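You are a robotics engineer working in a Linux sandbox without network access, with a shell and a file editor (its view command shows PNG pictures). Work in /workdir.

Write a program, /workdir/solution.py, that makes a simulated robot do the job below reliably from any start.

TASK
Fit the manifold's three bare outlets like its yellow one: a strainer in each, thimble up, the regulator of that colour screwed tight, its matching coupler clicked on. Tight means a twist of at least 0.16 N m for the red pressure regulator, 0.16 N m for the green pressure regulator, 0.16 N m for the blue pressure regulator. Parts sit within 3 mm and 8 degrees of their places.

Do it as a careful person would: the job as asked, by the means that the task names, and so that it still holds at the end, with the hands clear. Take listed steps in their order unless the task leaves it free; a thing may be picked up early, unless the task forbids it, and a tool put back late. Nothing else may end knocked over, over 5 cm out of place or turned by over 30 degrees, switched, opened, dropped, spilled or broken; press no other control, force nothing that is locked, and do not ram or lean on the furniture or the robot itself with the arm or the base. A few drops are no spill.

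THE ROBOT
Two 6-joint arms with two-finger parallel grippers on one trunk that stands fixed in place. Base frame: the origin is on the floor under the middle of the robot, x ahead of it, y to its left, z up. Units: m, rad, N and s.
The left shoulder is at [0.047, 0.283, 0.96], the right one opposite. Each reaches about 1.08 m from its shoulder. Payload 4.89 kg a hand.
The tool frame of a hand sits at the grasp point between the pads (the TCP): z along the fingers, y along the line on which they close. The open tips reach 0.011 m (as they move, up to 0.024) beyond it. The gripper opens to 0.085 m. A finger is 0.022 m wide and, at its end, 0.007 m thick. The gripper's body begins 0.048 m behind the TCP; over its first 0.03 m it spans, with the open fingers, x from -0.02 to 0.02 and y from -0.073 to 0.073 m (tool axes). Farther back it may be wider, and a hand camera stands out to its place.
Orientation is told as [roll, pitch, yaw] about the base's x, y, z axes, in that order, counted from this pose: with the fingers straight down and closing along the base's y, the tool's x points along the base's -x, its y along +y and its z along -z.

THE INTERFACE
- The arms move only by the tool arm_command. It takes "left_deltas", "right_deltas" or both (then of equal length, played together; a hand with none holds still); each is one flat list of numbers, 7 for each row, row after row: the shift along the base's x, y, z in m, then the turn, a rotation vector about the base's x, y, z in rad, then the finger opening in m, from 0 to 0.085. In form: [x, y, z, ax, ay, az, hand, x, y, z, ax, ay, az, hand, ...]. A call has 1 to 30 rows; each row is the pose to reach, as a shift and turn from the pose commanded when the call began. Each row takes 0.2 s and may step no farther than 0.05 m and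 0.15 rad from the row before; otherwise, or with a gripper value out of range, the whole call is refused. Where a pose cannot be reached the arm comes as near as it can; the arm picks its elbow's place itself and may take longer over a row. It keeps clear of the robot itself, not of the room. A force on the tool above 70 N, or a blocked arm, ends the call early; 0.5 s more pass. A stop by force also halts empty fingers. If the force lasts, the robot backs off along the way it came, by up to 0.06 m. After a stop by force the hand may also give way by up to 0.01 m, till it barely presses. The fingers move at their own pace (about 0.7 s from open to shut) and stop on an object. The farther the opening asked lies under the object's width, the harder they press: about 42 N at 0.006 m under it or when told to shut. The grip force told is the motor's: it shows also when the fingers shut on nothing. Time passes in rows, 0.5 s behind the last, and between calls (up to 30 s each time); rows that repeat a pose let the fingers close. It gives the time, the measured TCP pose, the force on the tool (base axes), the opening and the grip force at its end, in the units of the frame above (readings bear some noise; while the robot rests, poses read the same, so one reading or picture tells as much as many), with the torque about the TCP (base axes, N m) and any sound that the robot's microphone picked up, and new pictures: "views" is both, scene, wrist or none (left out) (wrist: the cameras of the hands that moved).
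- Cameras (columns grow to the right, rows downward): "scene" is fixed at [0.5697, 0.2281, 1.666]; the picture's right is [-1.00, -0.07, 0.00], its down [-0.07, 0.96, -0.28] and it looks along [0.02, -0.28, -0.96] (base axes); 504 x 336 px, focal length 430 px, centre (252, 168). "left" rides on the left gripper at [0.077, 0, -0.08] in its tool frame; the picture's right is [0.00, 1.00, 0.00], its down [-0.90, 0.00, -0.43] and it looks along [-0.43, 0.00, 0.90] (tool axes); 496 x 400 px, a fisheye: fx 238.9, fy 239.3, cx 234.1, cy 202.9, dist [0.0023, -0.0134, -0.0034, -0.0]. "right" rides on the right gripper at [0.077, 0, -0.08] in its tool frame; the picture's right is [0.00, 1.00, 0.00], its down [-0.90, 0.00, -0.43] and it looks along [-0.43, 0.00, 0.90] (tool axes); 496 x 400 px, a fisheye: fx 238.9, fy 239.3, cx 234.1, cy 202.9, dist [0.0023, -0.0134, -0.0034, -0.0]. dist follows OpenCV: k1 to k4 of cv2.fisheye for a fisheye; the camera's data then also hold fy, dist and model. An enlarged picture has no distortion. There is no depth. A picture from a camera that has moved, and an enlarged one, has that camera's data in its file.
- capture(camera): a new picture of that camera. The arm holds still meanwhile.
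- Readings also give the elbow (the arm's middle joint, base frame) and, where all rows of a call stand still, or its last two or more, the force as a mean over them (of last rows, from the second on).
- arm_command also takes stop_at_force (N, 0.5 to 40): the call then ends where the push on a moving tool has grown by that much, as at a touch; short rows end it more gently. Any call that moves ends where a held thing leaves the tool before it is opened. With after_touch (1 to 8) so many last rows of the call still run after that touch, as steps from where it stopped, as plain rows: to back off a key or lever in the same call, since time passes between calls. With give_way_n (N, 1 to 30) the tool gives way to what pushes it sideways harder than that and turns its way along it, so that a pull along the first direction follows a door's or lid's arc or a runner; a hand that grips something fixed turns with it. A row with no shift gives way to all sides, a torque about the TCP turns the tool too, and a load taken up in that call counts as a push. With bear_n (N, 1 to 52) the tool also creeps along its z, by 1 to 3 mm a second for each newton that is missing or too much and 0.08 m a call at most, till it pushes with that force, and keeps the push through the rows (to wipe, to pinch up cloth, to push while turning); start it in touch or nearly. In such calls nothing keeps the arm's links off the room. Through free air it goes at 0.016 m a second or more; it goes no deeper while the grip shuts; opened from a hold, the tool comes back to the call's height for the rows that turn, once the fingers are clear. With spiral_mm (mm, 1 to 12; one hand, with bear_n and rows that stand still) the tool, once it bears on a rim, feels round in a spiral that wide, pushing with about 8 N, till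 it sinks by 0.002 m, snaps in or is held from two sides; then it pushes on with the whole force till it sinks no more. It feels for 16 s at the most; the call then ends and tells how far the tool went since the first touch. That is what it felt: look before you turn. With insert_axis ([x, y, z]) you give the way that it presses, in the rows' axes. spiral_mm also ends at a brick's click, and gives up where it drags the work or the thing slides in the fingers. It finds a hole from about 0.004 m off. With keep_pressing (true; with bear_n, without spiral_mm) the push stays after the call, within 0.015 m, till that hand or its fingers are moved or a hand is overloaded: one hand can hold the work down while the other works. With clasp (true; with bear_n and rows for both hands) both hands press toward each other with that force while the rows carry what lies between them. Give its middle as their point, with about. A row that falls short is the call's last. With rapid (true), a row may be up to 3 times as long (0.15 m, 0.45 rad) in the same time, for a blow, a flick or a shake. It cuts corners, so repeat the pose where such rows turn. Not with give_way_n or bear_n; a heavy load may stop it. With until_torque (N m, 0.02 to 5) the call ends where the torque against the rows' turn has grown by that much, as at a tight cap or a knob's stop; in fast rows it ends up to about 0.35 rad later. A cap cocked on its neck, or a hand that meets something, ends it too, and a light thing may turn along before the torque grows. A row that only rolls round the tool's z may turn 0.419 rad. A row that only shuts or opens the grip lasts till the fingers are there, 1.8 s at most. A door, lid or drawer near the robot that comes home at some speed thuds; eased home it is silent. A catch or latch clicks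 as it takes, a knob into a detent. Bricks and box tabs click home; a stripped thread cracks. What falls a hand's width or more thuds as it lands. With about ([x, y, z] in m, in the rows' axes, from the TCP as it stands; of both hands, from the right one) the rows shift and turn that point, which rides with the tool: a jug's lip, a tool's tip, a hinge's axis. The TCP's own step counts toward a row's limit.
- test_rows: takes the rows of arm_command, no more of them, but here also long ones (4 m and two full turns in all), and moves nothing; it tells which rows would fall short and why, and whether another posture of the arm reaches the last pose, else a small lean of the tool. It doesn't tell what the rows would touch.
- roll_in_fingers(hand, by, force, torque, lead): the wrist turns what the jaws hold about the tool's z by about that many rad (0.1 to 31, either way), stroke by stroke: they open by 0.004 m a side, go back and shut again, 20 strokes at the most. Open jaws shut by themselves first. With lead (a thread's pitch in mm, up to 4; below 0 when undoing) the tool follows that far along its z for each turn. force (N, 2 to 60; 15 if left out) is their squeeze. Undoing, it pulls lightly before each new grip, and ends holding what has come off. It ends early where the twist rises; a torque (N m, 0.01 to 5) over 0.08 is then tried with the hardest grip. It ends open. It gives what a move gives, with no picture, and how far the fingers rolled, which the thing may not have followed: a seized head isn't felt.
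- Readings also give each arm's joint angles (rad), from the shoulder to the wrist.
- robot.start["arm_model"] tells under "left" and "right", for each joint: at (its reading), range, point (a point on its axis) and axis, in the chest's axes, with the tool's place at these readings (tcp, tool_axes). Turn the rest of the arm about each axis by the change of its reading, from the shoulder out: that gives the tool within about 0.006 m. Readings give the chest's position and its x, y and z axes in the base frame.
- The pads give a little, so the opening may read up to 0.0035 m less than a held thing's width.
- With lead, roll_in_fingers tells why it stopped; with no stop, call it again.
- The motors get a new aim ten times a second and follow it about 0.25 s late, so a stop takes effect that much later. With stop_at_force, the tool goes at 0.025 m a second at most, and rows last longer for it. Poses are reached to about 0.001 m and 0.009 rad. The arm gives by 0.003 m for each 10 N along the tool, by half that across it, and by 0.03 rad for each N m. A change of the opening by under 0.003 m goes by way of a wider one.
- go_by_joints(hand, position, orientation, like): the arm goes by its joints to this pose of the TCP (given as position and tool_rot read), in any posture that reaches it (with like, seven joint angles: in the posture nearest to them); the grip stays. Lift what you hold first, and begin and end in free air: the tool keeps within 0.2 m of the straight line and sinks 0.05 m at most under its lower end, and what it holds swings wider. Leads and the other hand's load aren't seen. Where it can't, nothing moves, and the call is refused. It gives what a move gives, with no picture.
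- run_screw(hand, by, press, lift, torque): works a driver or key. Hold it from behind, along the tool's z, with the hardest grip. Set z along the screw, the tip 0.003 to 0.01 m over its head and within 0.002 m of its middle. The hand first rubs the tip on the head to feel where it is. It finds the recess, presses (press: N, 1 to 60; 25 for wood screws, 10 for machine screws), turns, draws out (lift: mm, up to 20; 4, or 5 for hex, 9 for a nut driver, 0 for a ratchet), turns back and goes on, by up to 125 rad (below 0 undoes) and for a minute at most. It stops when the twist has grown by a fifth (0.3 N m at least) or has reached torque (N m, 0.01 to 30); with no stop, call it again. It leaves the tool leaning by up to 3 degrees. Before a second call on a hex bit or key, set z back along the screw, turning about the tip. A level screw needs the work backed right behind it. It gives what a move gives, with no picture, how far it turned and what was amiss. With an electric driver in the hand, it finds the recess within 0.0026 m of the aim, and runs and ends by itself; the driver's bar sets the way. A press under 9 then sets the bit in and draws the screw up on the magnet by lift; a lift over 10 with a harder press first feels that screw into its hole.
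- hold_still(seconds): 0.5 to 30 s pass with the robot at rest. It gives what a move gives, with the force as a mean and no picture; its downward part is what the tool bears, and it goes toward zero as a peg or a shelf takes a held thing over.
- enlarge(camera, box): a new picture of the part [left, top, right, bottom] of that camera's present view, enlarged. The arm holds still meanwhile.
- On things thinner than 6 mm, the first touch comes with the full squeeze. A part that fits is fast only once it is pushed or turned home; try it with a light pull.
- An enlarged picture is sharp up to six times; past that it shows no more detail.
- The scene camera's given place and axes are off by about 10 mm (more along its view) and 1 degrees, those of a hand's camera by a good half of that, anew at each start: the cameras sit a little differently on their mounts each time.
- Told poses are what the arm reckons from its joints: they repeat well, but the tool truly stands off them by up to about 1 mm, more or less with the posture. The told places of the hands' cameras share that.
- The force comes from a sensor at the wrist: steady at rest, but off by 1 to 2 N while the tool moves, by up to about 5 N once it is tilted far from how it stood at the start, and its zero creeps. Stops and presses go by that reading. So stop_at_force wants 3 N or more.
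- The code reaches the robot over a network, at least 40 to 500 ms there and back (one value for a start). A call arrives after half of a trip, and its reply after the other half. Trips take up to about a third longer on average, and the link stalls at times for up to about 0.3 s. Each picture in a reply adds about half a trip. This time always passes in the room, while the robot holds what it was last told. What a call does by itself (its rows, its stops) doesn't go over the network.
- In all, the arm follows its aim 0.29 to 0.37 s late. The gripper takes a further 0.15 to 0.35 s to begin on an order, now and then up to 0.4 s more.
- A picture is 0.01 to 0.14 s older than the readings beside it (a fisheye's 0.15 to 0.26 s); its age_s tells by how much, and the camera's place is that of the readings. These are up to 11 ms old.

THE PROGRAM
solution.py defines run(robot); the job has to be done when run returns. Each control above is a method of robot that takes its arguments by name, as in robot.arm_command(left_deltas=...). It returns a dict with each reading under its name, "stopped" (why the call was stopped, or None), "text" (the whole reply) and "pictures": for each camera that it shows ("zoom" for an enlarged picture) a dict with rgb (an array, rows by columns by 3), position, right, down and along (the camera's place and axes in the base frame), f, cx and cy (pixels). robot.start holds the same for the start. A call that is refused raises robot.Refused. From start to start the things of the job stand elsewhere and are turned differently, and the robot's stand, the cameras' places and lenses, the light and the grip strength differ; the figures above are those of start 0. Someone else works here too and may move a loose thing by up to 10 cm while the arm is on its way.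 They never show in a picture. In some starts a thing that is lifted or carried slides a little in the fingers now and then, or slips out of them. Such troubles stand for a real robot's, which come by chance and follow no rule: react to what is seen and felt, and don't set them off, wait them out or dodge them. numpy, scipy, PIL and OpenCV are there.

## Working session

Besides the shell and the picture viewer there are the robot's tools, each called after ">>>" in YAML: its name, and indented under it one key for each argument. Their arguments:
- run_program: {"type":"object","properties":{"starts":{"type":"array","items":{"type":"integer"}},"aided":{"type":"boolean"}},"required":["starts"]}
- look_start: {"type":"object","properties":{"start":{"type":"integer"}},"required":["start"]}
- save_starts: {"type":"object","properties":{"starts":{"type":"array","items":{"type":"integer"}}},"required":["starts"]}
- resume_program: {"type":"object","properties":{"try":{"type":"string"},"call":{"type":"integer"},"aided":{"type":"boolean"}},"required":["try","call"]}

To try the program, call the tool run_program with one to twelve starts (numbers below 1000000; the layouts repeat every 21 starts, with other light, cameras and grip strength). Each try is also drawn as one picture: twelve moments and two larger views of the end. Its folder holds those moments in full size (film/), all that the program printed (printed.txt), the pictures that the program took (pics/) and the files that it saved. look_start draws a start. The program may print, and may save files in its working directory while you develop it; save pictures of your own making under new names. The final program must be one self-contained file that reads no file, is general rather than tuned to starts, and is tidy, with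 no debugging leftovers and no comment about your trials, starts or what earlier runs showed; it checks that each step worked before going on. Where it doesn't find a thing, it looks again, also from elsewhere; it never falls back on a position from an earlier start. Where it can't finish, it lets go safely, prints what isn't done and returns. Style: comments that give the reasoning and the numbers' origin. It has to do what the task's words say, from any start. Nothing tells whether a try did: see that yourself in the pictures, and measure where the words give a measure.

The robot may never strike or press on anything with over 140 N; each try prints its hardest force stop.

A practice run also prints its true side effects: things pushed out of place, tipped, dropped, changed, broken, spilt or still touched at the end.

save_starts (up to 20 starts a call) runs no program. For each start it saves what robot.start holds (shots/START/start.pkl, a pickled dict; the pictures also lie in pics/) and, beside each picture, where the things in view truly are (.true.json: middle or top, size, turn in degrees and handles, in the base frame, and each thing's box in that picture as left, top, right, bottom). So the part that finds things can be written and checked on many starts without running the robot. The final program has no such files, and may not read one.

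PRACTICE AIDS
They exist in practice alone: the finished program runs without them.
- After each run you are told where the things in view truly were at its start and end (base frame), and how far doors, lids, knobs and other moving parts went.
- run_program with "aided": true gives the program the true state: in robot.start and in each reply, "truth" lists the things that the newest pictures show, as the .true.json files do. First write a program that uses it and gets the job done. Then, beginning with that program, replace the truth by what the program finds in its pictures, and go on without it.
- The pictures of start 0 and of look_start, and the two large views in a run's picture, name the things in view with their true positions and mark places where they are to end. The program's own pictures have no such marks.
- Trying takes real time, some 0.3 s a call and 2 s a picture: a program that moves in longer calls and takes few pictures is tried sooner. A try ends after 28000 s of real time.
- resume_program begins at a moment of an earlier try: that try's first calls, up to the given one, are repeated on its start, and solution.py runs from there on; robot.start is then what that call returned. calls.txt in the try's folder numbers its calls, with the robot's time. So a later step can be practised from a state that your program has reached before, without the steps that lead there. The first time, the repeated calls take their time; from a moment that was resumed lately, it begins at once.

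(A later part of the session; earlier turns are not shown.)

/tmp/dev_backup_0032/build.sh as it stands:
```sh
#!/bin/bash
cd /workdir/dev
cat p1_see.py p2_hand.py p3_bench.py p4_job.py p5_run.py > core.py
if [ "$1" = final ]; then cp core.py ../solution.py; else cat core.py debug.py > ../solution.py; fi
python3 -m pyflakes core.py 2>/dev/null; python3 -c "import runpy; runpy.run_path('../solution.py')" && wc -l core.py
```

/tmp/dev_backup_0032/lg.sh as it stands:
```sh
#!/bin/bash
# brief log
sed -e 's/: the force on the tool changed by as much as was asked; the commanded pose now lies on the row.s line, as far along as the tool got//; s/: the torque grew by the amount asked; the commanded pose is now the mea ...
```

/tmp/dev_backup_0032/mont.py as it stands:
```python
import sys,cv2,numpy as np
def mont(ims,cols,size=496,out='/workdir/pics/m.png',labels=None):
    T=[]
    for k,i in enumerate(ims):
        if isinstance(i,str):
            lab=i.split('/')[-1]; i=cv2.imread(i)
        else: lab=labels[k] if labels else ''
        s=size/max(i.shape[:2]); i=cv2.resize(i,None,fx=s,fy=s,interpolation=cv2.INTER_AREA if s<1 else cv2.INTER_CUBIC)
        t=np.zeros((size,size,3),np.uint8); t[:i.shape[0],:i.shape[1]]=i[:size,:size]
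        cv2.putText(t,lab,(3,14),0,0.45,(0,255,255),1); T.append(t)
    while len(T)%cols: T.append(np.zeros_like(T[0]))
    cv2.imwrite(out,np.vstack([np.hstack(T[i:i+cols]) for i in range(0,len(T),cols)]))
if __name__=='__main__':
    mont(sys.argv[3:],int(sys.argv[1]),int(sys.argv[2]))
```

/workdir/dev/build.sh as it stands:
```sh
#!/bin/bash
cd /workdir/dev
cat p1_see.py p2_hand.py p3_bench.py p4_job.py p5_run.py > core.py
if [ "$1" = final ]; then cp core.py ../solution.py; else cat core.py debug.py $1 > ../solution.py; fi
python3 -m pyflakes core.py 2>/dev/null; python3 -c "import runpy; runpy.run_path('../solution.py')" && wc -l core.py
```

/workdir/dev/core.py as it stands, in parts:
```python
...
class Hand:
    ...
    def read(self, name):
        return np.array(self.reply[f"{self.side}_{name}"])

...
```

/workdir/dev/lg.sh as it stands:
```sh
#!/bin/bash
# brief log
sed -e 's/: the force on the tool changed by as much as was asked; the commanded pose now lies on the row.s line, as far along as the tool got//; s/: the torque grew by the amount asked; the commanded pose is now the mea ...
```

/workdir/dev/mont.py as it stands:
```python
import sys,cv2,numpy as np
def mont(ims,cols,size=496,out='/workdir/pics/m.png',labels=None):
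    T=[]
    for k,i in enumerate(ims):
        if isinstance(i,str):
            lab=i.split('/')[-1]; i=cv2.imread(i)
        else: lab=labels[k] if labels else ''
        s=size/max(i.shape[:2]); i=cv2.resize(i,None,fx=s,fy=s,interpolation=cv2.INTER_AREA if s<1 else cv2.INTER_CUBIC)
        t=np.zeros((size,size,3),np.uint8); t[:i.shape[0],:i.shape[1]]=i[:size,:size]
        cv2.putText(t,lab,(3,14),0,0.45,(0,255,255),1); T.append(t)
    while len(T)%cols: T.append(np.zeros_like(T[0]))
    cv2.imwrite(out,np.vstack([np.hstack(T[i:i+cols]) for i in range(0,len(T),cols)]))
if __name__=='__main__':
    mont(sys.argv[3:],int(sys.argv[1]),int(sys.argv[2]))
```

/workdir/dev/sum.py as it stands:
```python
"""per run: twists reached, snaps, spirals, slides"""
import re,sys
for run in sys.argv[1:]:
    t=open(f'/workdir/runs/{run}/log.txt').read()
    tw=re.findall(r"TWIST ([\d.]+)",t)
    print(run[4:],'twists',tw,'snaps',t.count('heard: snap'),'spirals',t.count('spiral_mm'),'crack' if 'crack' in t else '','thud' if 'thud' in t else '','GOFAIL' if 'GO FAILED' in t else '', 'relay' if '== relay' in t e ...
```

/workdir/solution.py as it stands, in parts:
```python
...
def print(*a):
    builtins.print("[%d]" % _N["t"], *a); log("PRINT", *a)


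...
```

```bash
cd /workdir; python3 dev/sum.py $(ls runs | grep ^036_) | cut -c1-150; for s in 89 92 86; do grep -h -E "^-?[0-9]\.[0-9][0-9] " runs/036_start$s/log.txt | cut -c1-230; done; dev/lg.sh 036_start89 | grep -E "FIT|relay|search|strokes" | cut -c1-130
```

```text
start111 twists ['0.38', '0.53', '0.47'] snaps 3 spirals 1    
start112 twists ['0.36', '0.44', '0.37'] snaps 3 spirals 0    
start113 twists ['0.45', '0.35', '0.41'] snaps 3 spirals 1    
start86 twists ['0.03', '0.65', '0.36', '0.44'] snaps 3 spirals 0    relay
start89 twists ['0.35', '0.30', '0.56', '0.47'] snaps 3 spirals 1    
start92 twists ['0.39', '0.38', '0.40'] snaps 3 spirals 0    
start93 twists ['0.48', '0.47', '0.35'] snaps 3 spirals 0    
start95 twists ['0.43', '0.44', '0.31', '0.52'] snaps 3 spirals 0    
0.08 0.09 0.10 0.11 0.12 0.14 0.15 0.14 0.18 0.20 0.23 0.24 0.24 0.28 0.29 0.29 0.29 0.29 0.28 0.27 0.28 0.29 0.29 0.29 0.24 0.35 [ 343.2 #182] TWIST 0.35
0.09 0.11 0.11 0.17 0.15 0.18 0.21 0.22 0.23 0.26 0.24 0.24 0.27 0.20 0.25 0.26 0.26 0.27 0.30 0.31 0.31 0.30 0.31 0.21 0.28 0.28 0.27 0.26 0.31 0.28 [ 504.6 #261] TWIST 0.30
0.57 [ 510.2 #264] TWIST 0.56
0.14 0.16 0.18 0.20 0.20 0.24 0.23 0.26 0.26 0.25 0.22 0.22 0.25 0.26 0.22 0.25 0.28 0.28 0.29 0.27 0.30 0.47 [ 654.8 #334] TWIST 0.47
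0.23 0.24 0.25 0.28 0.26 0.26 0.27 0.29 0.29 0.25 0.30 0.30 0.25 0.31 0.28 0.30 0.29 0.30 0.28 0.41 [ 283.2 #167] TWIST 0.39
0.18 0.29 0.31 0.25 0.26 0.27 0.28 0.28 0.33 0.37 [ 408.4 #229] TWIST 0.38
0.31 0.25 0.28 0.33 0.43 [ 529.4 #284] TWIST 0.40
0.11 0.11 0.12 0.12 0.15 [ 289.0 #160] TWIST 0.03
0.25 0.24 0.26 0.29 0.29 0.30 0.31 0.34 0.32 0.32 0.33 0.34 0.33 0.33 0.33 0.34 0.32 0.32 0.67 [ 410.1 #210] TWIST 0.65
0.22 0.24 0.27 0.29 0.34 0.26 0.32 0.34 0.28 0.37 0.27 0.35 0.26 0.30 0.34 0.32 0.41 [ 785.0 #403] TWIST 0.36
0.24 0.25 0.26 0.26 0.31 0.30 0.31 0.32 0.31 0.30 0.31 0.32 0.31 0.31 0.33 0.33 0.32 0.47 [1020.1 #498] TWIST 0.44
[  91.4 #58] === FIT red strainer [ 773.8 -156.8  720.3] ax s0.74 -> green right cost 0.0 h8 tilt 0.00 aside 0 yaws -0.00 -0.00
[ 126.4 #76] === FIT red strainer [ 823.3 -196.5  720.3] ax s0.71 -> blue right cost 0.1 h8 tilt 0.00 aside 0 yaws -0.00 -0.00
[ 153.8 #91] === FIT red strainer [896.  207.9 720.3] ax s0.72 -> red left cost 1.4 h8 tilt 0.10 aside 0 yaws -0.00 0.39
[ 203.0 #112] === FIT green regulator [724.  197.6 720.3] ax s0.73 -> green left cost 0.0 h18 tilt 0.00 aside 0 yaws -0.00 -0.00
[ 234.1 #128]    strokes left 0.0 2.22 -2.88
[ 345.6 #185] === FIT blue regulator [771.7  69.8 720.3] ax s0.75 -> blue left cost 0.9 h18 tilt 0.10 aside 0 yaws -0.00 0.39
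[ 381.6 #203]    strokes right 0.0 2.88 -2.36
[ 512.4 #267] === FIT red regulator [859.8 -91.9 720.3] ax s0.71 -> red right cost 2.4 h18 tilt -0.10 aside 0 yaws -0.00 -1.83
[ 548.2 #284]    strokes left 0.0 2.35 -2.88
[ 657.0 #337] === FIT green coupler [ 656.1 -139.4  720.3] ax s0.81 -> green left cost 0.0 h5 tilt 0.00 aside 0 yaws -0.00 -0.00
[ 699.4 #359] === FIT red coupler [727.  366.1 720.3] ax s0.71 -> red left cost 0.1 h5 tilt 0.00 aside 0 yaws -0.00 -0.00
[ 741.6 #380] === FIT blue coupler [727.5 -92.3 720.3] ax s0.73 -> blue right cost 0.6 h5 tilt 0.00 aside 0 yaws -0.00 -0.00
```

```bash
cd /workdir; mkdir -p dev/bak036; cp dev/p?_*.py dev/bak036/; dev/build.sh final; cmp solution.py dev/core.py && echo same; awk 'length>119' solution.py; grep -n -E "open\(|pickle|import |truth|print\(" solution.py; python3 - <<'E'
# unused names / parameters check
import ast,collections
src=open('/workdir/solution.py').read(); t=ast.parse(src)
used=collections.Counter()
for n in ast.walk(t):
    if isinstance(n,ast.Name) and isinstance(n.ctx,ast.Load): used[n.id]+=1
    if isinstance(n,ast.Attribute) and isinstance(n.ctx,ast.Load): used[n.attr]+=1
for n in ast.walk(t):
    if isinstance(n,(ast.FunctionDef,ast.ClassDef)) and not used[n.name] and not n.name.startswith('__'): print('unused def',n.name)
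    if isinstance(n,ast.Attribute) and isinstance(n.ctx,ast.Store) and not used[n.attr]: print('unused attr',n.attr)
    if isinstance(n,ast.FunctionDef):
        loads={m.id for m in ast.walk(n) if isinstance(m,ast.Name) and isinstance(m.ctx,ast.Load)}
        stores={m.id for m in ast.walk(n) if isinstance(m,ast.Name) and isinstance(m.ctx,ast.Store)}|{a.arg for a in n.args.args}
        un=stores-loads-{'_','self'}
        if un: print(n.name,un)
for n in t.body:
    if isinstance(n,ast.Assign):
        for m in ast.walk(n.targets[0]):
            if isinstance(m,ast.Name) and not used[m.id]: print('unused const',m.id)
E
```

```text
1693 core.py
same
9:import itertools
10:from dataclasses import dataclass, replace
11:from functools import lru_cache
13:import cv2
14:import numpy as np
15:from scipy.optimize import least_squares
16:from scipy.spatial.transform import Rotation
1249:                    print(f"Calibrating: {trouble}.")
1600:            print(f"Setting the {part.shape.name} on the {colour} outlet: {trouble}.")
1621:                print(f"Putting a part down: {trouble}.")
1644:                print(f"The {shape.name} for the {colour} outlet: {trouble}.")
1661:                print(f"Making the {colour} {shape.name} fast: {trouble}.")
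1676:                print(f"Drawing back: {trouble}.")
1679:                print(f"Not done on the {colour} outlet: {', '.join(STEPS[count:])}.")
1691:        print(f"Cannot go on: {trouble}.")
unused def run
yaws {'part'}
yaws {'facing'}
```

>>> run_program:
  starts: [210,211,212,213,214,215,216,217,218,219,220]

```text
start 210: the program ran to its end; ended at 722 s after 391 calls; force stops 0; side effects: none; picture: runs/037_start210/film.png
truly, at the start (base frame, m): thimble strainer middle [0.686, 0.245, 0.731], turned 5.0 degrees; thimble strainer middle [0.742, 0.016, 0.731], turned -27.0 degrees; thimble strainer middle [0.605, 0.152, 0.731], turned -29.0 degrees; red pressure regulator middle [0.617, -0.134, 0.752], turned -59.0 degrees; red hose coupler middle [0.691, 0.169, 0.744], turned 37.0 degrees; green pressure regulator middle [0.693, -0.045, 0.752], turned -22.0 degrees; green hose coupler middle [0.62, -0.207, 0.744], turned 42.0 degrees; blue pressure regulator middle [0.634, 0.02, 0.752], turned -19.0 degrees; blue hose coupler middle [0.706, 0.105, 0.744], turned -174.0 degrees
truly, at the end (base frame, m): thimble strainer middle [0.775, -0.046, 0.793], turned -27.0 degrees; thimble strainer middle [0.775, -0.118, 0.793], turned -33.0 degrees; red pressure regulator middle [0.775, 0.026, 0.809], turned -14.0 degrees; red hose coupler middle [0.775, 0.026, 0.846], turned 52.0 degrees; green pressure regulator middle [0.775, -0.046, 0.809], turned -22.0 degrees; green hose coupler middle [0.775, -0.046, 0.846], turned 42.0 degrees; blue pressure regulator middle [0.775, -0.118, 0.809], turned 5.0 degrees; blue hose coupler middle [0.775, -0.118, 0.846], turned -174.0 degrees
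The strainer for the green outlet: the fingers did not close on the part.

start 211: the program ran to its end; ended at 624 s after 403 calls; force stops 0; side effects: none; picture: runs/037_start211/film.png
truly, at the start (base frame, m): thimble strainer middle [0.658, 0.245, 0.731], turned -40.0 degrees; thimble strainer middle [0.73, 0.246, 0.731], turned -66.0 degrees; thimble strainer middle [0.889, -0.104, 0.731], turned 152.0 degrees; red pressure regulator middle [0.75, 0.104, 0.752], turned -5.0 degrees; red hose coupler middle [0.853, 0.253, 0.744], turned 122.0 degrees; green pressure regulator middle [0.738, 0.011, 0.752], turned -40.0 degrees; green hose coupler middle [0.743, -0.101, 0.744], turned 149.0 degrees; blue pressure regulator middle [0.885, 0.071, 0.752], turned -6.0 degrees; blue hose coupler middle [0.685, -0.113, 0.744], turned 144.0 degrees
truly, at the end (base frame, m): thimble strainer middle [0.825, 0.053, 0.793], turned -42.0 degrees; thimble strainer middle [0.824, 0.126, 0.793], turned -37.0 degrees; thimble strainer middle [0.825, -0.019, 0.793], turned 152.0 degrees; red pressure regulator middle [0.825, 0.126, 0.809], turned -43.0 degrees; red hose coupler middle [0.825, 0.126, 0.846], turned 100.0 degrees; green pressure regulator middle [0.825, 0.054, 0.809], turned -40.0 degrees; green hose coupler middle [0.825, 0.054, 0.846], turned 149.0 degrees; blue pressure regulator middle [0.825, -0.018, 0.809], turned 24.0 degrees; blue hose coupler middle [0.825, -0.018, 0.846], turned 145.0 degrees

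start 212: the program ran to its end; ended at 1357 s after 737 calls; force stops 0; side effects: none; picture: runs/037_start212/film.png
truly, at the start (base frame, m): thimble strainer middle [0.812, 0.297, 0.731], turned 22.0 degrees; thimble strainer middle [0.789, -0.098, 0.731], turned -26.0 degrees; thimble strainer middle [0.735, -0.144, 0.731], turned -125.0 degrees; red pressure regulator middle [0.746, 0.095, 0.752], turned 68.0 degrees; red hose coupler middle [0.769, -0.026, 0.744], turned 102.0 degrees; green pressure regulator middle [0.872, 0.198, 0.752], turned -118.0 degrees; green hose coupler middle [0.853, -0.184, 0.744], turned 86.0 degrees; blue pressure regulator middle [0.938, 0.174, 0.752], turned -81.0 degrees; blue hose coupler middle [0.886, -0.035, 0.744], turned 89.0 degrees
truly, at the end (base frame, m): thimble strainer middle [0.925, -0.118, 0.793], turned -126.0 degrees; red pressure regulator middle [0.925, 0.026, 0.809], turned 113.0 degrees; red hose coupler middle [0.925, 0.026, 0.846], turned 118.0 degrees; green pressure regulator middle [0.925, -0.046, 0.809], turned -119.0 degrees; green hose coupler middle [0.925, -0.046, 0.846], turned 86.0 degrees; blue pressure regulator middle [0.925, -0.118, 0.809], turned 24.0 degrees; blue hose coupler middle [0.925, -0.118, 0.846], turned 90.0 degrees

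start 213: the program ran to its end; ended at 845 s after 459 calls; force stops 0; side effects: none; picture: runs/037_start213/film.png
truly, at the start (base frame, m): thimble strainer middle [0.698, -0.187, 0.731], turned -93.0 degrees; thimble strainer middle [0.638, 0.118, 0.731], turned 112.0 degrees; thimble strainer middle [0.656, -0.214, 0.731], turned -130.0 degrees; red pressure regulator middle [0.605, -0.145, 0.752], turned -133.0 degrees; red hose coupler middle [0.763, 0.241, 0.744], turned 130.0 degrees; green pressure regulator middle [0.586, -0.028, 0.752], turned -71.0 degrees; green hose coupler middle [0.585, -0.232, 0.744], turned -35.0 degrees; blue pressure regulator middle [0.764, -0.09, 0.752], turned -12.0 degrees; blue hose coupler middle [0.679, -0.064, 0.744], turned -50.0 degrees; sealed battery No. 1 middle [0.88, 0.05, 0.77], turned -86.0 degrees
truly, at the end (base frame, m): thimble strainer middle [0.725, -0.096, 0.793], turned -97.0 degrees; thimble strainer middle [0.725, -0.025, 0.793], turned 80.0 degrees; thimble strainer middle [0.725, -0.168, 0.793], turned -131.0 degrees; red pressure regulator middle [0.725, -0.024, 0.809], turned -170.0 degrees; red hose coupler middle [0.725, -0.024, 0.846], turned 130.0 degrees; green pressure regulator middle [0.725, -0.096, 0.809], turned -72.0 degrees; green hose coupler middle [0.725, -0.096, 0.846], turned -35.0 degrees; blue pressure regulator middle [0.725, -0.168, 0.809], turned -27.0 degrees; blue hose coupler middle [0.725, -0.168, 0.846], turned -35.0 degrees
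The strainer for the green outlet: the strainer does not sit true.
The coupler for the blue outlet: the part is no longer where it was.

start 214: the program ran to its end; ended at 593 s after 370 calls; force stops 0; side effects: none; picture: runs/037_start214/film.png
truly, at the start (base frame, m): thimble strainer middle [0.61, -0.23, 0.731], turned -133.0 degrees; thimble strainer middle [0.633, 0.01, 0.731], turned -9.0 degrees; thimble strainer middle [0.663, -0.073, 0.731], turned 75.0 degrees; red pressure regulator middle [0.688, -0.309, 0.752], turned 24.0 degrees; red hose coupler middle [0.71, 0.237, 0.744], turned 51.0 degrees; green pressure regulator middle [0.671, 0.307, 0.752], turned 29.0 degrees; green hose coupler middle [0.762, -0.068, 0.744], turned -13.0 degrees; blue pressure regulator middle [0.592, 0.15, 0.752], turned 68.0 degrees; blue hose coupler middle [0.592, -0.077, 0.744], turned -5.0 degrees; sealed battery No. 2 middle [0.86, -0.13, 0.77], turned -93.0 degrees; measuring jug middle [0.93, -0.28, 0.792], turned 70.0 degrees
truly, at the end (base frame, m): thimble strainer middle [0.725, -0.169, 0.793], turned -134.0 degrees; thimble strainer middle [0.725, -0.024, 0.793], turned 20.0 degrees; thimble strainer middle [0.725, -0.096, 0.793], turned 75.0 degrees; red pressure regulator middle [0.725, -0.024, 0.809], turned 69.0 degrees; red hose coupler middle [0.725, -0.024, 0.846], turned 48.0 degrees; green pressure regulator middle [0.725, -0.096, 0.809], turned 29.0 degrees; green hose coupler middle [0.725, -0.096, 0.846], turned -14.0 degrees; blue pressure regulator middle [0.725, -0.168, 0.809], turned 41.0 degrees; blue hose coupler middle [0.725, -0.168, 0.846], turned -4.0 degrees

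start 215: the program ran to its end; ended at 769 s after 380 calls; force stops 0; side effects: none; picture: runs/037_start215/film.png
truly, at the start (base frame, m): thimble strainer middle [0.823, -0.196, 0.731], turned -179.0 degrees; thimble strainer middle [0.897, 0.208, 0.731], turned 61.0 degrees; thimble strainer middle [0.774, -0.157, 0.731], turned 45.0 degrees; red pressure regulator middle [0.86, -0.092, 0.752], turned -133.0 degrees; red hose coupler middle [0.727, 0.366, 0.744], turned -25.0 degrees; green pressure regulator middle [0.724, 0.197, 0.752], turned 105.0 degrees; green hose coupler middle [0.656, -0.139, 0.744], turned -112.0 degrees; blue pressure regulator middle [0.772, 0.07, 0.752], turned -4.0 degrees; blue hose coupler middle [0.728, -0.092, 0.744], turned -127.0 degrees
truly, at the end (base frame, m): thimble strainer middle [0.825, -0.068, 0.793], turned -180.0 degrees; thimble strainer middle [0.825, 0.076, 0.793], turned 84.0 degrees; thimble strainer middle [0.825, 0.004, 0.793], turned 45.0 degrees; red pressure regulator middle [0.825, 0.076, 0.809], turned 122.0 degrees; red hose coupler middle [0.825, 0.076, 0.846], turned -26.0 degrees; green pressure regulator middle [0.825, 0.004, 0.809], turned 105.0 degrees; green hose coupler middle [0.825, 0.004, 0.846], turned -112.0 degrees; blue pressure regulator middle [0.825, -0.068, 0.809], turned 18.0 degrees; blue hose coupler middle [0.825, -0.068, 0.846], turned -127.0 degrees

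start 216: the program ran to its end; ended at 635 s after 370 calls; force stops 0; side effects: none; picture: runs/037_start216/film.png
truly, at the start (base frame, m): thimble strainer middle [0.728, -0.31, 0.731], turned -152.0 degrees; thimble strainer middle [0.711, -0.146, 0.731], turned 73.0 degrees; thimble strainer middle [0.753, -0.175, 0.731], turned 84.0 degrees; red pressure regulator middle [0.659, -0.174, 0.752], turned 171.0 degrees; red hose coupler middle [0.747, 0.107, 0.744], turned -143.0 degrees; green pressure regulator middle [0.763, -0.113, 0.752], turned 131.0 degrees; green hose coupler middle [0.723, -0.36, 0.744], turned 98.0 degrees; blue pressure regulator middle [0.686, -0.24, 0.752], turned 135.0 degrees; blue hose coupler middle [0.638, -0.372, 0.744], turned -109.0 degrees
truly, at the end (base frame, m): thimble strainer middle [0.825, -0.218, 0.793], turned 170.0 degrees; thimble strainer middle [0.825, -0.074, 0.793], turned 104.0 degrees; thimble strainer middle [0.825, -0.146, 0.793], turned 46.0 degrees; red pressure regulator middle [0.825, -0.074, 0.809], turned -145.0 degrees; red hose coupler middle [0.825, -0.074, 0.846], turned -143.0 degrees; green pressure regulator middle [0.825, -0.146, 0.809], turned 132.0 degrees; green hose coupler middle [0.825, -0.146, 0.846], turned 98.0 degrees; blue pressure regulator middle [0.825, -0.218, 0.809], turned 113.0 degrees; blue hose coupler middle [0.825, -0.218, 0.846], turned -108.0 degrees

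start 217: the program ran to its end; ended at 661 s after 381 calls; force stops 0; side effects: none; picture: runs/037_start217/film.png
truly, at the start (base frame, m): thimble strainer middle [0.662, -0.159, 0.731], turned -32.0 degrees; thimble strainer middle [0.732, -0.275, 0.731], turned 99.0 degrees; thimble strainer middle [0.761, -0.043, 0.731], turned 38.0 degrees; red pressure regulator middle [0.79, -0.153, 0.752], turned -15.0 degrees; red hose coupler middle [0.731, 0.006, 0.744], turned 26.0 degrees; green pressure regulator middle [0.659, 0.241, 0.752], turned 140.0 degrees; green hose coupler middle [0.757, 0.122, 0.744], turned 130.0 degrees; blue pressure regulator middle [0.866, -0.013, 0.752], turned -27.0 degrees; blue hose coupler middle [0.712, -0.098, 0.744], turned -80.0 degrees
truly, at the end (base frame, m): thimble strainer middle [0.825, -0.119, 0.793], turned 20.0 degrees; thimble strainer middle [0.825, -0.046, 0.793], turned 101.0 degrees; thimble strainer middle [0.825, 0.026, 0.793], turned 83.0 degrees; red pressure regulator middle [0.825, 0.026, 0.809], turned -68.0 degrees; red hose coupler middle [0.825, 0.026, 0.846], turned 26.0 degrees; green pressure regulator middle [0.825, -0.046, 0.809], turned 137.0 degrees; green hose coupler middle [0.825, -0.046, 0.846], turned 115.0 degrees; blue pressure regulator middle [0.825, -0.118, 0.809], turned -27.0 degrees; blue hose coupler middle [0.825, -0.118, 0.846], turned -76.0 degrees
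The strainer for the green outlet: the fingers did not close on the part.

start 218: the program ran to its end; ended at 686 s after 390 calls; force stops 0; side effects: none; picture: runs/037_start218/film.png
truly, at the start (base frame, m): thimble strainer middle [0.696, 0.043, 0.731], turned -88.0 degrees; thimble strainer middle [0.64, 0.209, 0.731], turned 5.0 degrees; thimble strainer middle [0.657, 0.025, 0.731], turned -77.0 degrees; red pressure regulator middle [0.772, -0.168, 0.752], turned 143.0 degrees; red hose coupler middle [0.747, 0.043, 0.744], turned 37.0 degrees; green pressure regulator middle [0.715, 0.238, 0.752], turned 56.0 degrees; green hose coupler middle [0.768, -0.092, 0.744], turned 165.0 degrees; blue pressure regulator middle [0.656, 0.094, 0.752], turned 105.0 degrees; blue hose coupler middle [0.889, -0.155, 0.744], turned 57.0 degrees
truly, at the end (base frame, m): thimble strainer middle [0.825, 0.004, 0.793], turned -79.0 degrees; thimble strainer middle [0.825, 0.076, 0.793], turned 29.0 degrees; thimble strainer middle [0.825, -0.069, 0.793], turned -32.0 degrees; red pressure regulator middle [0.825, 0.076, 0.809], turned 173.0 degrees; red hose coupler middle [0.825, 0.076, 0.846], turned 37.0 degrees; green pressure regulator middle [0.825, 0.004, 0.809], turned 26.0 degrees; green hose coupler middle [0.825, 0.004, 0.846], turned 163.0 degrees; blue pressure regulator middle [0.825, -0.068, 0.809], turned 104.0 degrees; blue hose coupler middle [0.825, -0.068, 0.846], turned 49.0 degrees

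start 219: the program ran to its end; ended at 625 s after 364 calls; force stops 0; side effects: none; picture: runs/037_start219/film.png
truly, at the start (base frame, m): thimble strainer middle [0.768, 0.079, 0.731], turned 75.0 degrees; thimble strainer middle [0.749, -0.223, 0.731], turned -33.0 degrees; thimble strainer middle [0.704, -0.023, 0.731], turned -172.0 degrees; red pressure regulator middle [0.714, -0.11, 0.752], turned 163.0 degrees; red hose coupler middle [0.852, 0.262, 0.744], turned 18.0 degrees; green pressure regulator middle [0.711, 0.235, 0.752], turned 31.0 degrees; green hose coupler middle [0.84, -0.173, 0.744], turned -91.0 degrees; blue pressure regulator middle [0.876, 0.032, 0.752], turned 146.0 degrees; blue hose coupler middle [0.751, 0.175, 0.744], turned 54.0 degrees
truly, at the end (base frame, m): thimble strainer middle [0.825, 0.076, 0.793], turned 98.0 degrees; thimble strainer middle [0.826, -0.068, 0.793], turned -34.0 degrees; thimble strainer middle [0.825, 0.004, 0.793], turned -171.0 degrees; red pressure regulator middle [0.825, 0.076, 0.809], turned 126.0 degrees; red hose coupler middle [0.825, 0.076, 0.846], turned 18.0 degrees; green pressure regulator middle [0.825, 0.004, 0.809], turned 42.0 degrees; green hose coupler middle [0.825, 0.004, 0.846], turned -68.0 degrees; blue pressure regulator middle [0.825, -0.068, 0.809], turned 165.0 degrees; blue hose coupler middle [0.825, -0.068, 0.846], turned 54.0 degrees

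start 220: the program ran to its end; ended at 626 s after 377 calls; force stops 0; side effects: none; picture: runs/037_start220/film.png
truly, at the start (base frame, m): thimble strainer middle [0.783, 0.124, 0.731], turned 35.0 degrees; thimble strainer middle [0.855, -0.303, 0.731], turned -49.0 degrees; thimble strainer middle [0.819, -0.224, 0.731], turned -107.0 degrees; red pressure regulator middle [0.693, -0.21, 0.752], turned -20.0 degrees; red hose coupler middle [0.723, -0.094, 0.744], turned -43.0 degrees; green pressure regulator middle [0.81, 0.207, 0.752], turned -126.0 degrees; green hose coupler middle [0.619, -0.236, 0.744], turned 51.0 degrees; blue pressure regulator middle [0.824, -0.099, 0.752], turned 47.0 degrees; blue hose coupler middle [0.629, 0.01, 0.744], turned -34.0 degrees; sealed battery No. 2 middle [0.91, -0.18, 0.77], turned -93.0 degrees; measuring jug middle [0.98, -0.33, 0.792], turned 70.0 degrees
truly, at the end (base frame, m): thimble strainer middle [0.775, -0.075, 0.793], turned 65.0 degrees; thimble strainer middle [0.775, -0.218, 0.793], turned -56.0 degrees; thimble strainer middle [0.775, -0.146, 0.793], turned -159.0 degrees; red pressure regulator middle [0.775, -0.074, 0.809], turned -57.0 degrees; red hose coupler middle [0.775, -0.074, 0.846], turned -50.0 degrees; green pressure regulator middle [0.775, -0.146, 0.809], turned -171.0 degrees; green hose coupler middle [0.775, -0.146, 0.846], turned 49.0 degrees; blue pressure regulator middle [0.775, -0.218, 0.809], turned 47.0 degrees; blue hose coupler middle [0.775, -0.218, 0.846], turned -34.0 degrees
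The strainer for the green outlet: the fingers did not close on the part.
```

View /workdir/runs/037_start213/film.png

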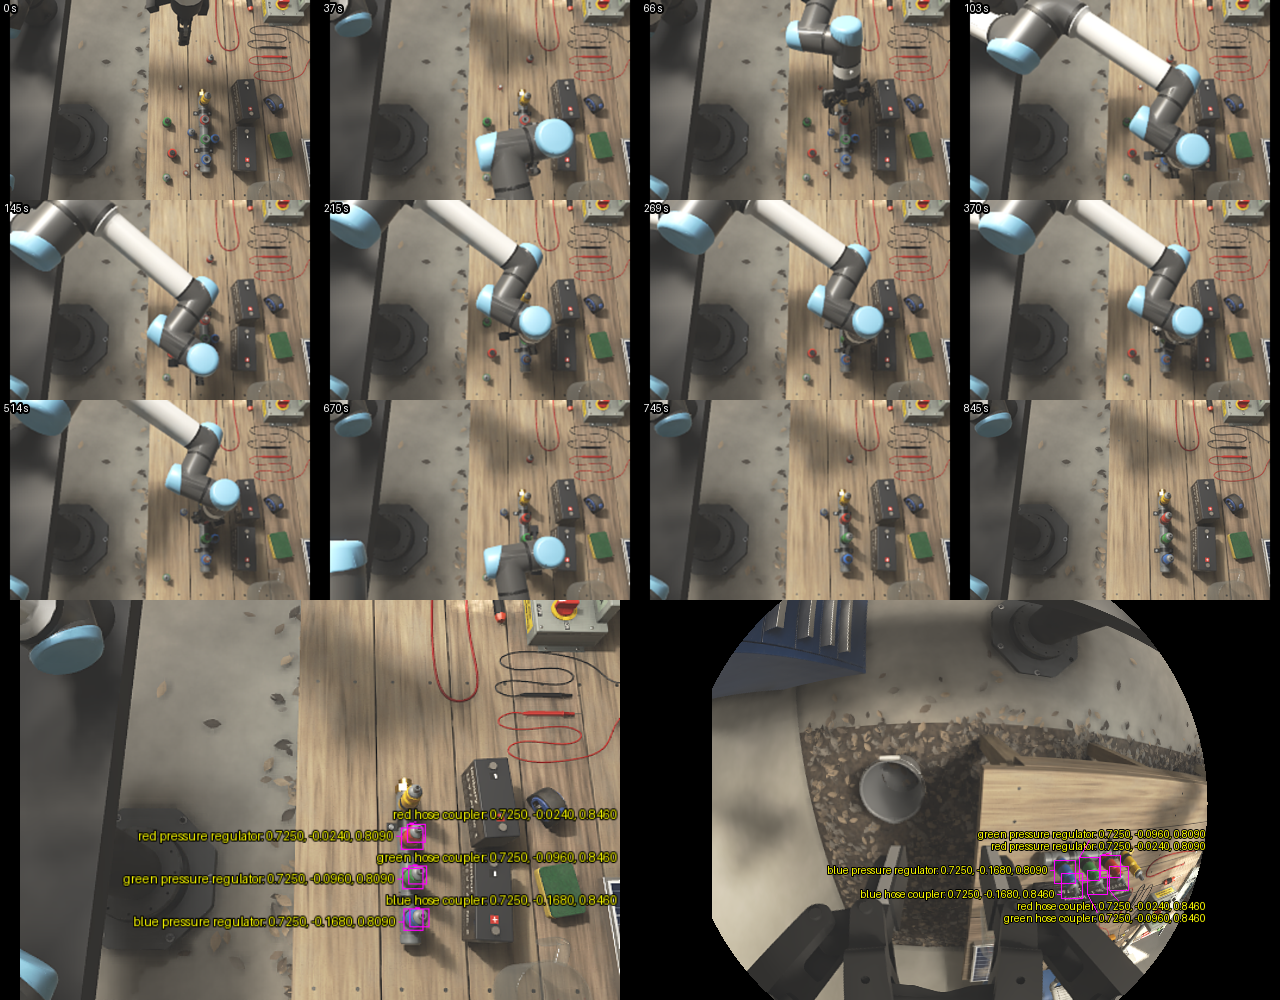

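```bash
cd /workdir; ls runs/037_start213/pics | wc -l; ls runs/037_start213/pics | grep png | sed -n 30,100p | tr '\n' ' '; grep -n enlarge runs/037_start213/calls.txt | sed -n 28,80p | awk '{printf "%s@%s ", $1, $2}'
```

```text
228
053_zoom.png 055_zoom.png 058_left.png 059_zoom.png 060_zoom.png 061_zoom.png 062_zoom.png 063_zoom.png 064_zoom.png 067_left.png 068_zoom.png 070_zoom.png 073_zoom.png 074_zoom.png 080_zoom.png 081_zoom.png 088_zoom.png 091_zoom.png 092_zoom.png 098_zoom.png 100_zoom.png 106_zoom.png 108_zoom.png 109_zoom.png 116_zoom.png 117_zoom.png 125_zoom.png 127_zoom.png 130_zoom.png 133_zoom.png 134_zoom.png 140_zoom.png 141_zoom.png 149_zoom.png 152_zoom.png 154_zoom.png 155_zoom.png 161_zoom.png 162_zoom.png 172_zoom.png 174_zoom.png 256_zoom.png 257_zoom.png 260_zoom.png 262_zoom.png 263_zoom.png 268_zoom.png 269_zoom.png 279_zoom.png 281_zoom.png 333_zoom.png 334_zoom.png 337_zoom.png 339_zoom.png 340_zoom.png 346_zoom.png 347_zoom.png 355_zoom.png 357_zoom.png 432_zoom.png 433_zoom.png 436_zoom.png 437_zoom.png 442_zoom.png 443_zoom.png 448_zoom.png 454_zoom.png 455_zoom.png 459_zoom.png 460_zoom.png 461_zoom.png 52:52@76.9 53:53@79.3 56:56@84.4 57:57@85.2 59:59@91.0 60:60@91.7 65:65@102.6 66:66@103.2 71:71@111.1 73:73@116.6 74:74@117.1 79:79@129.6 80:80@130.2 85:85@138.3 87:87@142.9 88:88@143.5 93:93@154.9 94:94@155.4 101:101@172.8 103:103@176.0 105:105@180.9 108:108@188.5 109:109@189.3 114:114@199.6 115:115@200.1 122:122@211.6 124:124@215.3 126:126@218.9 127:127@219.7 132:132@230.4 133:133@231.0 142:142@247.7 144:144@251.4 218:218@386.3 219:219@386.8 221:221@392.3 223:223@395.8 224:224@396.6 229:229@407.7 230:230@408.3 239:239@425.0 241:241@428.4 289:289@524.5 290:290@525.1 293:293@534.6 295:295@537.7 296:296@538.3 301:301@549.4 302:302@550.0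 310:310@564.7 312:312@568.5 383:383@699.3 384:384@699.8 
```

```bash
cd /workdir/runs/037_start213/pics; python3 /workdir/dev/mont.py 4 300 116_zoom.png 117_zoom.png 125_zoom.png 127_zoom.png 130_zoom.png 134_zoom.png 140_zoom.png 149_zoom.png; sed -n 92,123p ../calls.txt | tr '\n' ';' | cut -c1-900
```

```text
92 154.6 s arm_command;93 154.9 s enlarge;94 155.4 s enlarge;95 157.2 s arm_command;96 159.0 s arm_command;97 160.3 s arm_command;98 168.2 s arm_command;99 170.2 s arm_command;100 172.6 s arm_command;101 172.8 s enlarge;102 175.7 s arm_command;103 176.0 s enlarge;104 180.7 s arm_command;105 180.9 s enlarge;106 183.1 s arm_command;107 188.2 s arm_command;108 188.5 s enlarge;109 189.3 s enlarge;110 191.0 s arm_command;111 195.2 s arm_command;112 197.1 s arm_command;113 199.3 s arm_command;114 199.6 s enlarge;115 200.1 s enlarge;116 202.0 s arm_command;117 203.9 s arm_command;118 205.6 s arm_command;119 207.1 s arm_command;120 209.0 s arm_command;121 211.3 s arm_command;122 211.6 s enlarge;123 215.0 s arm_command;
```

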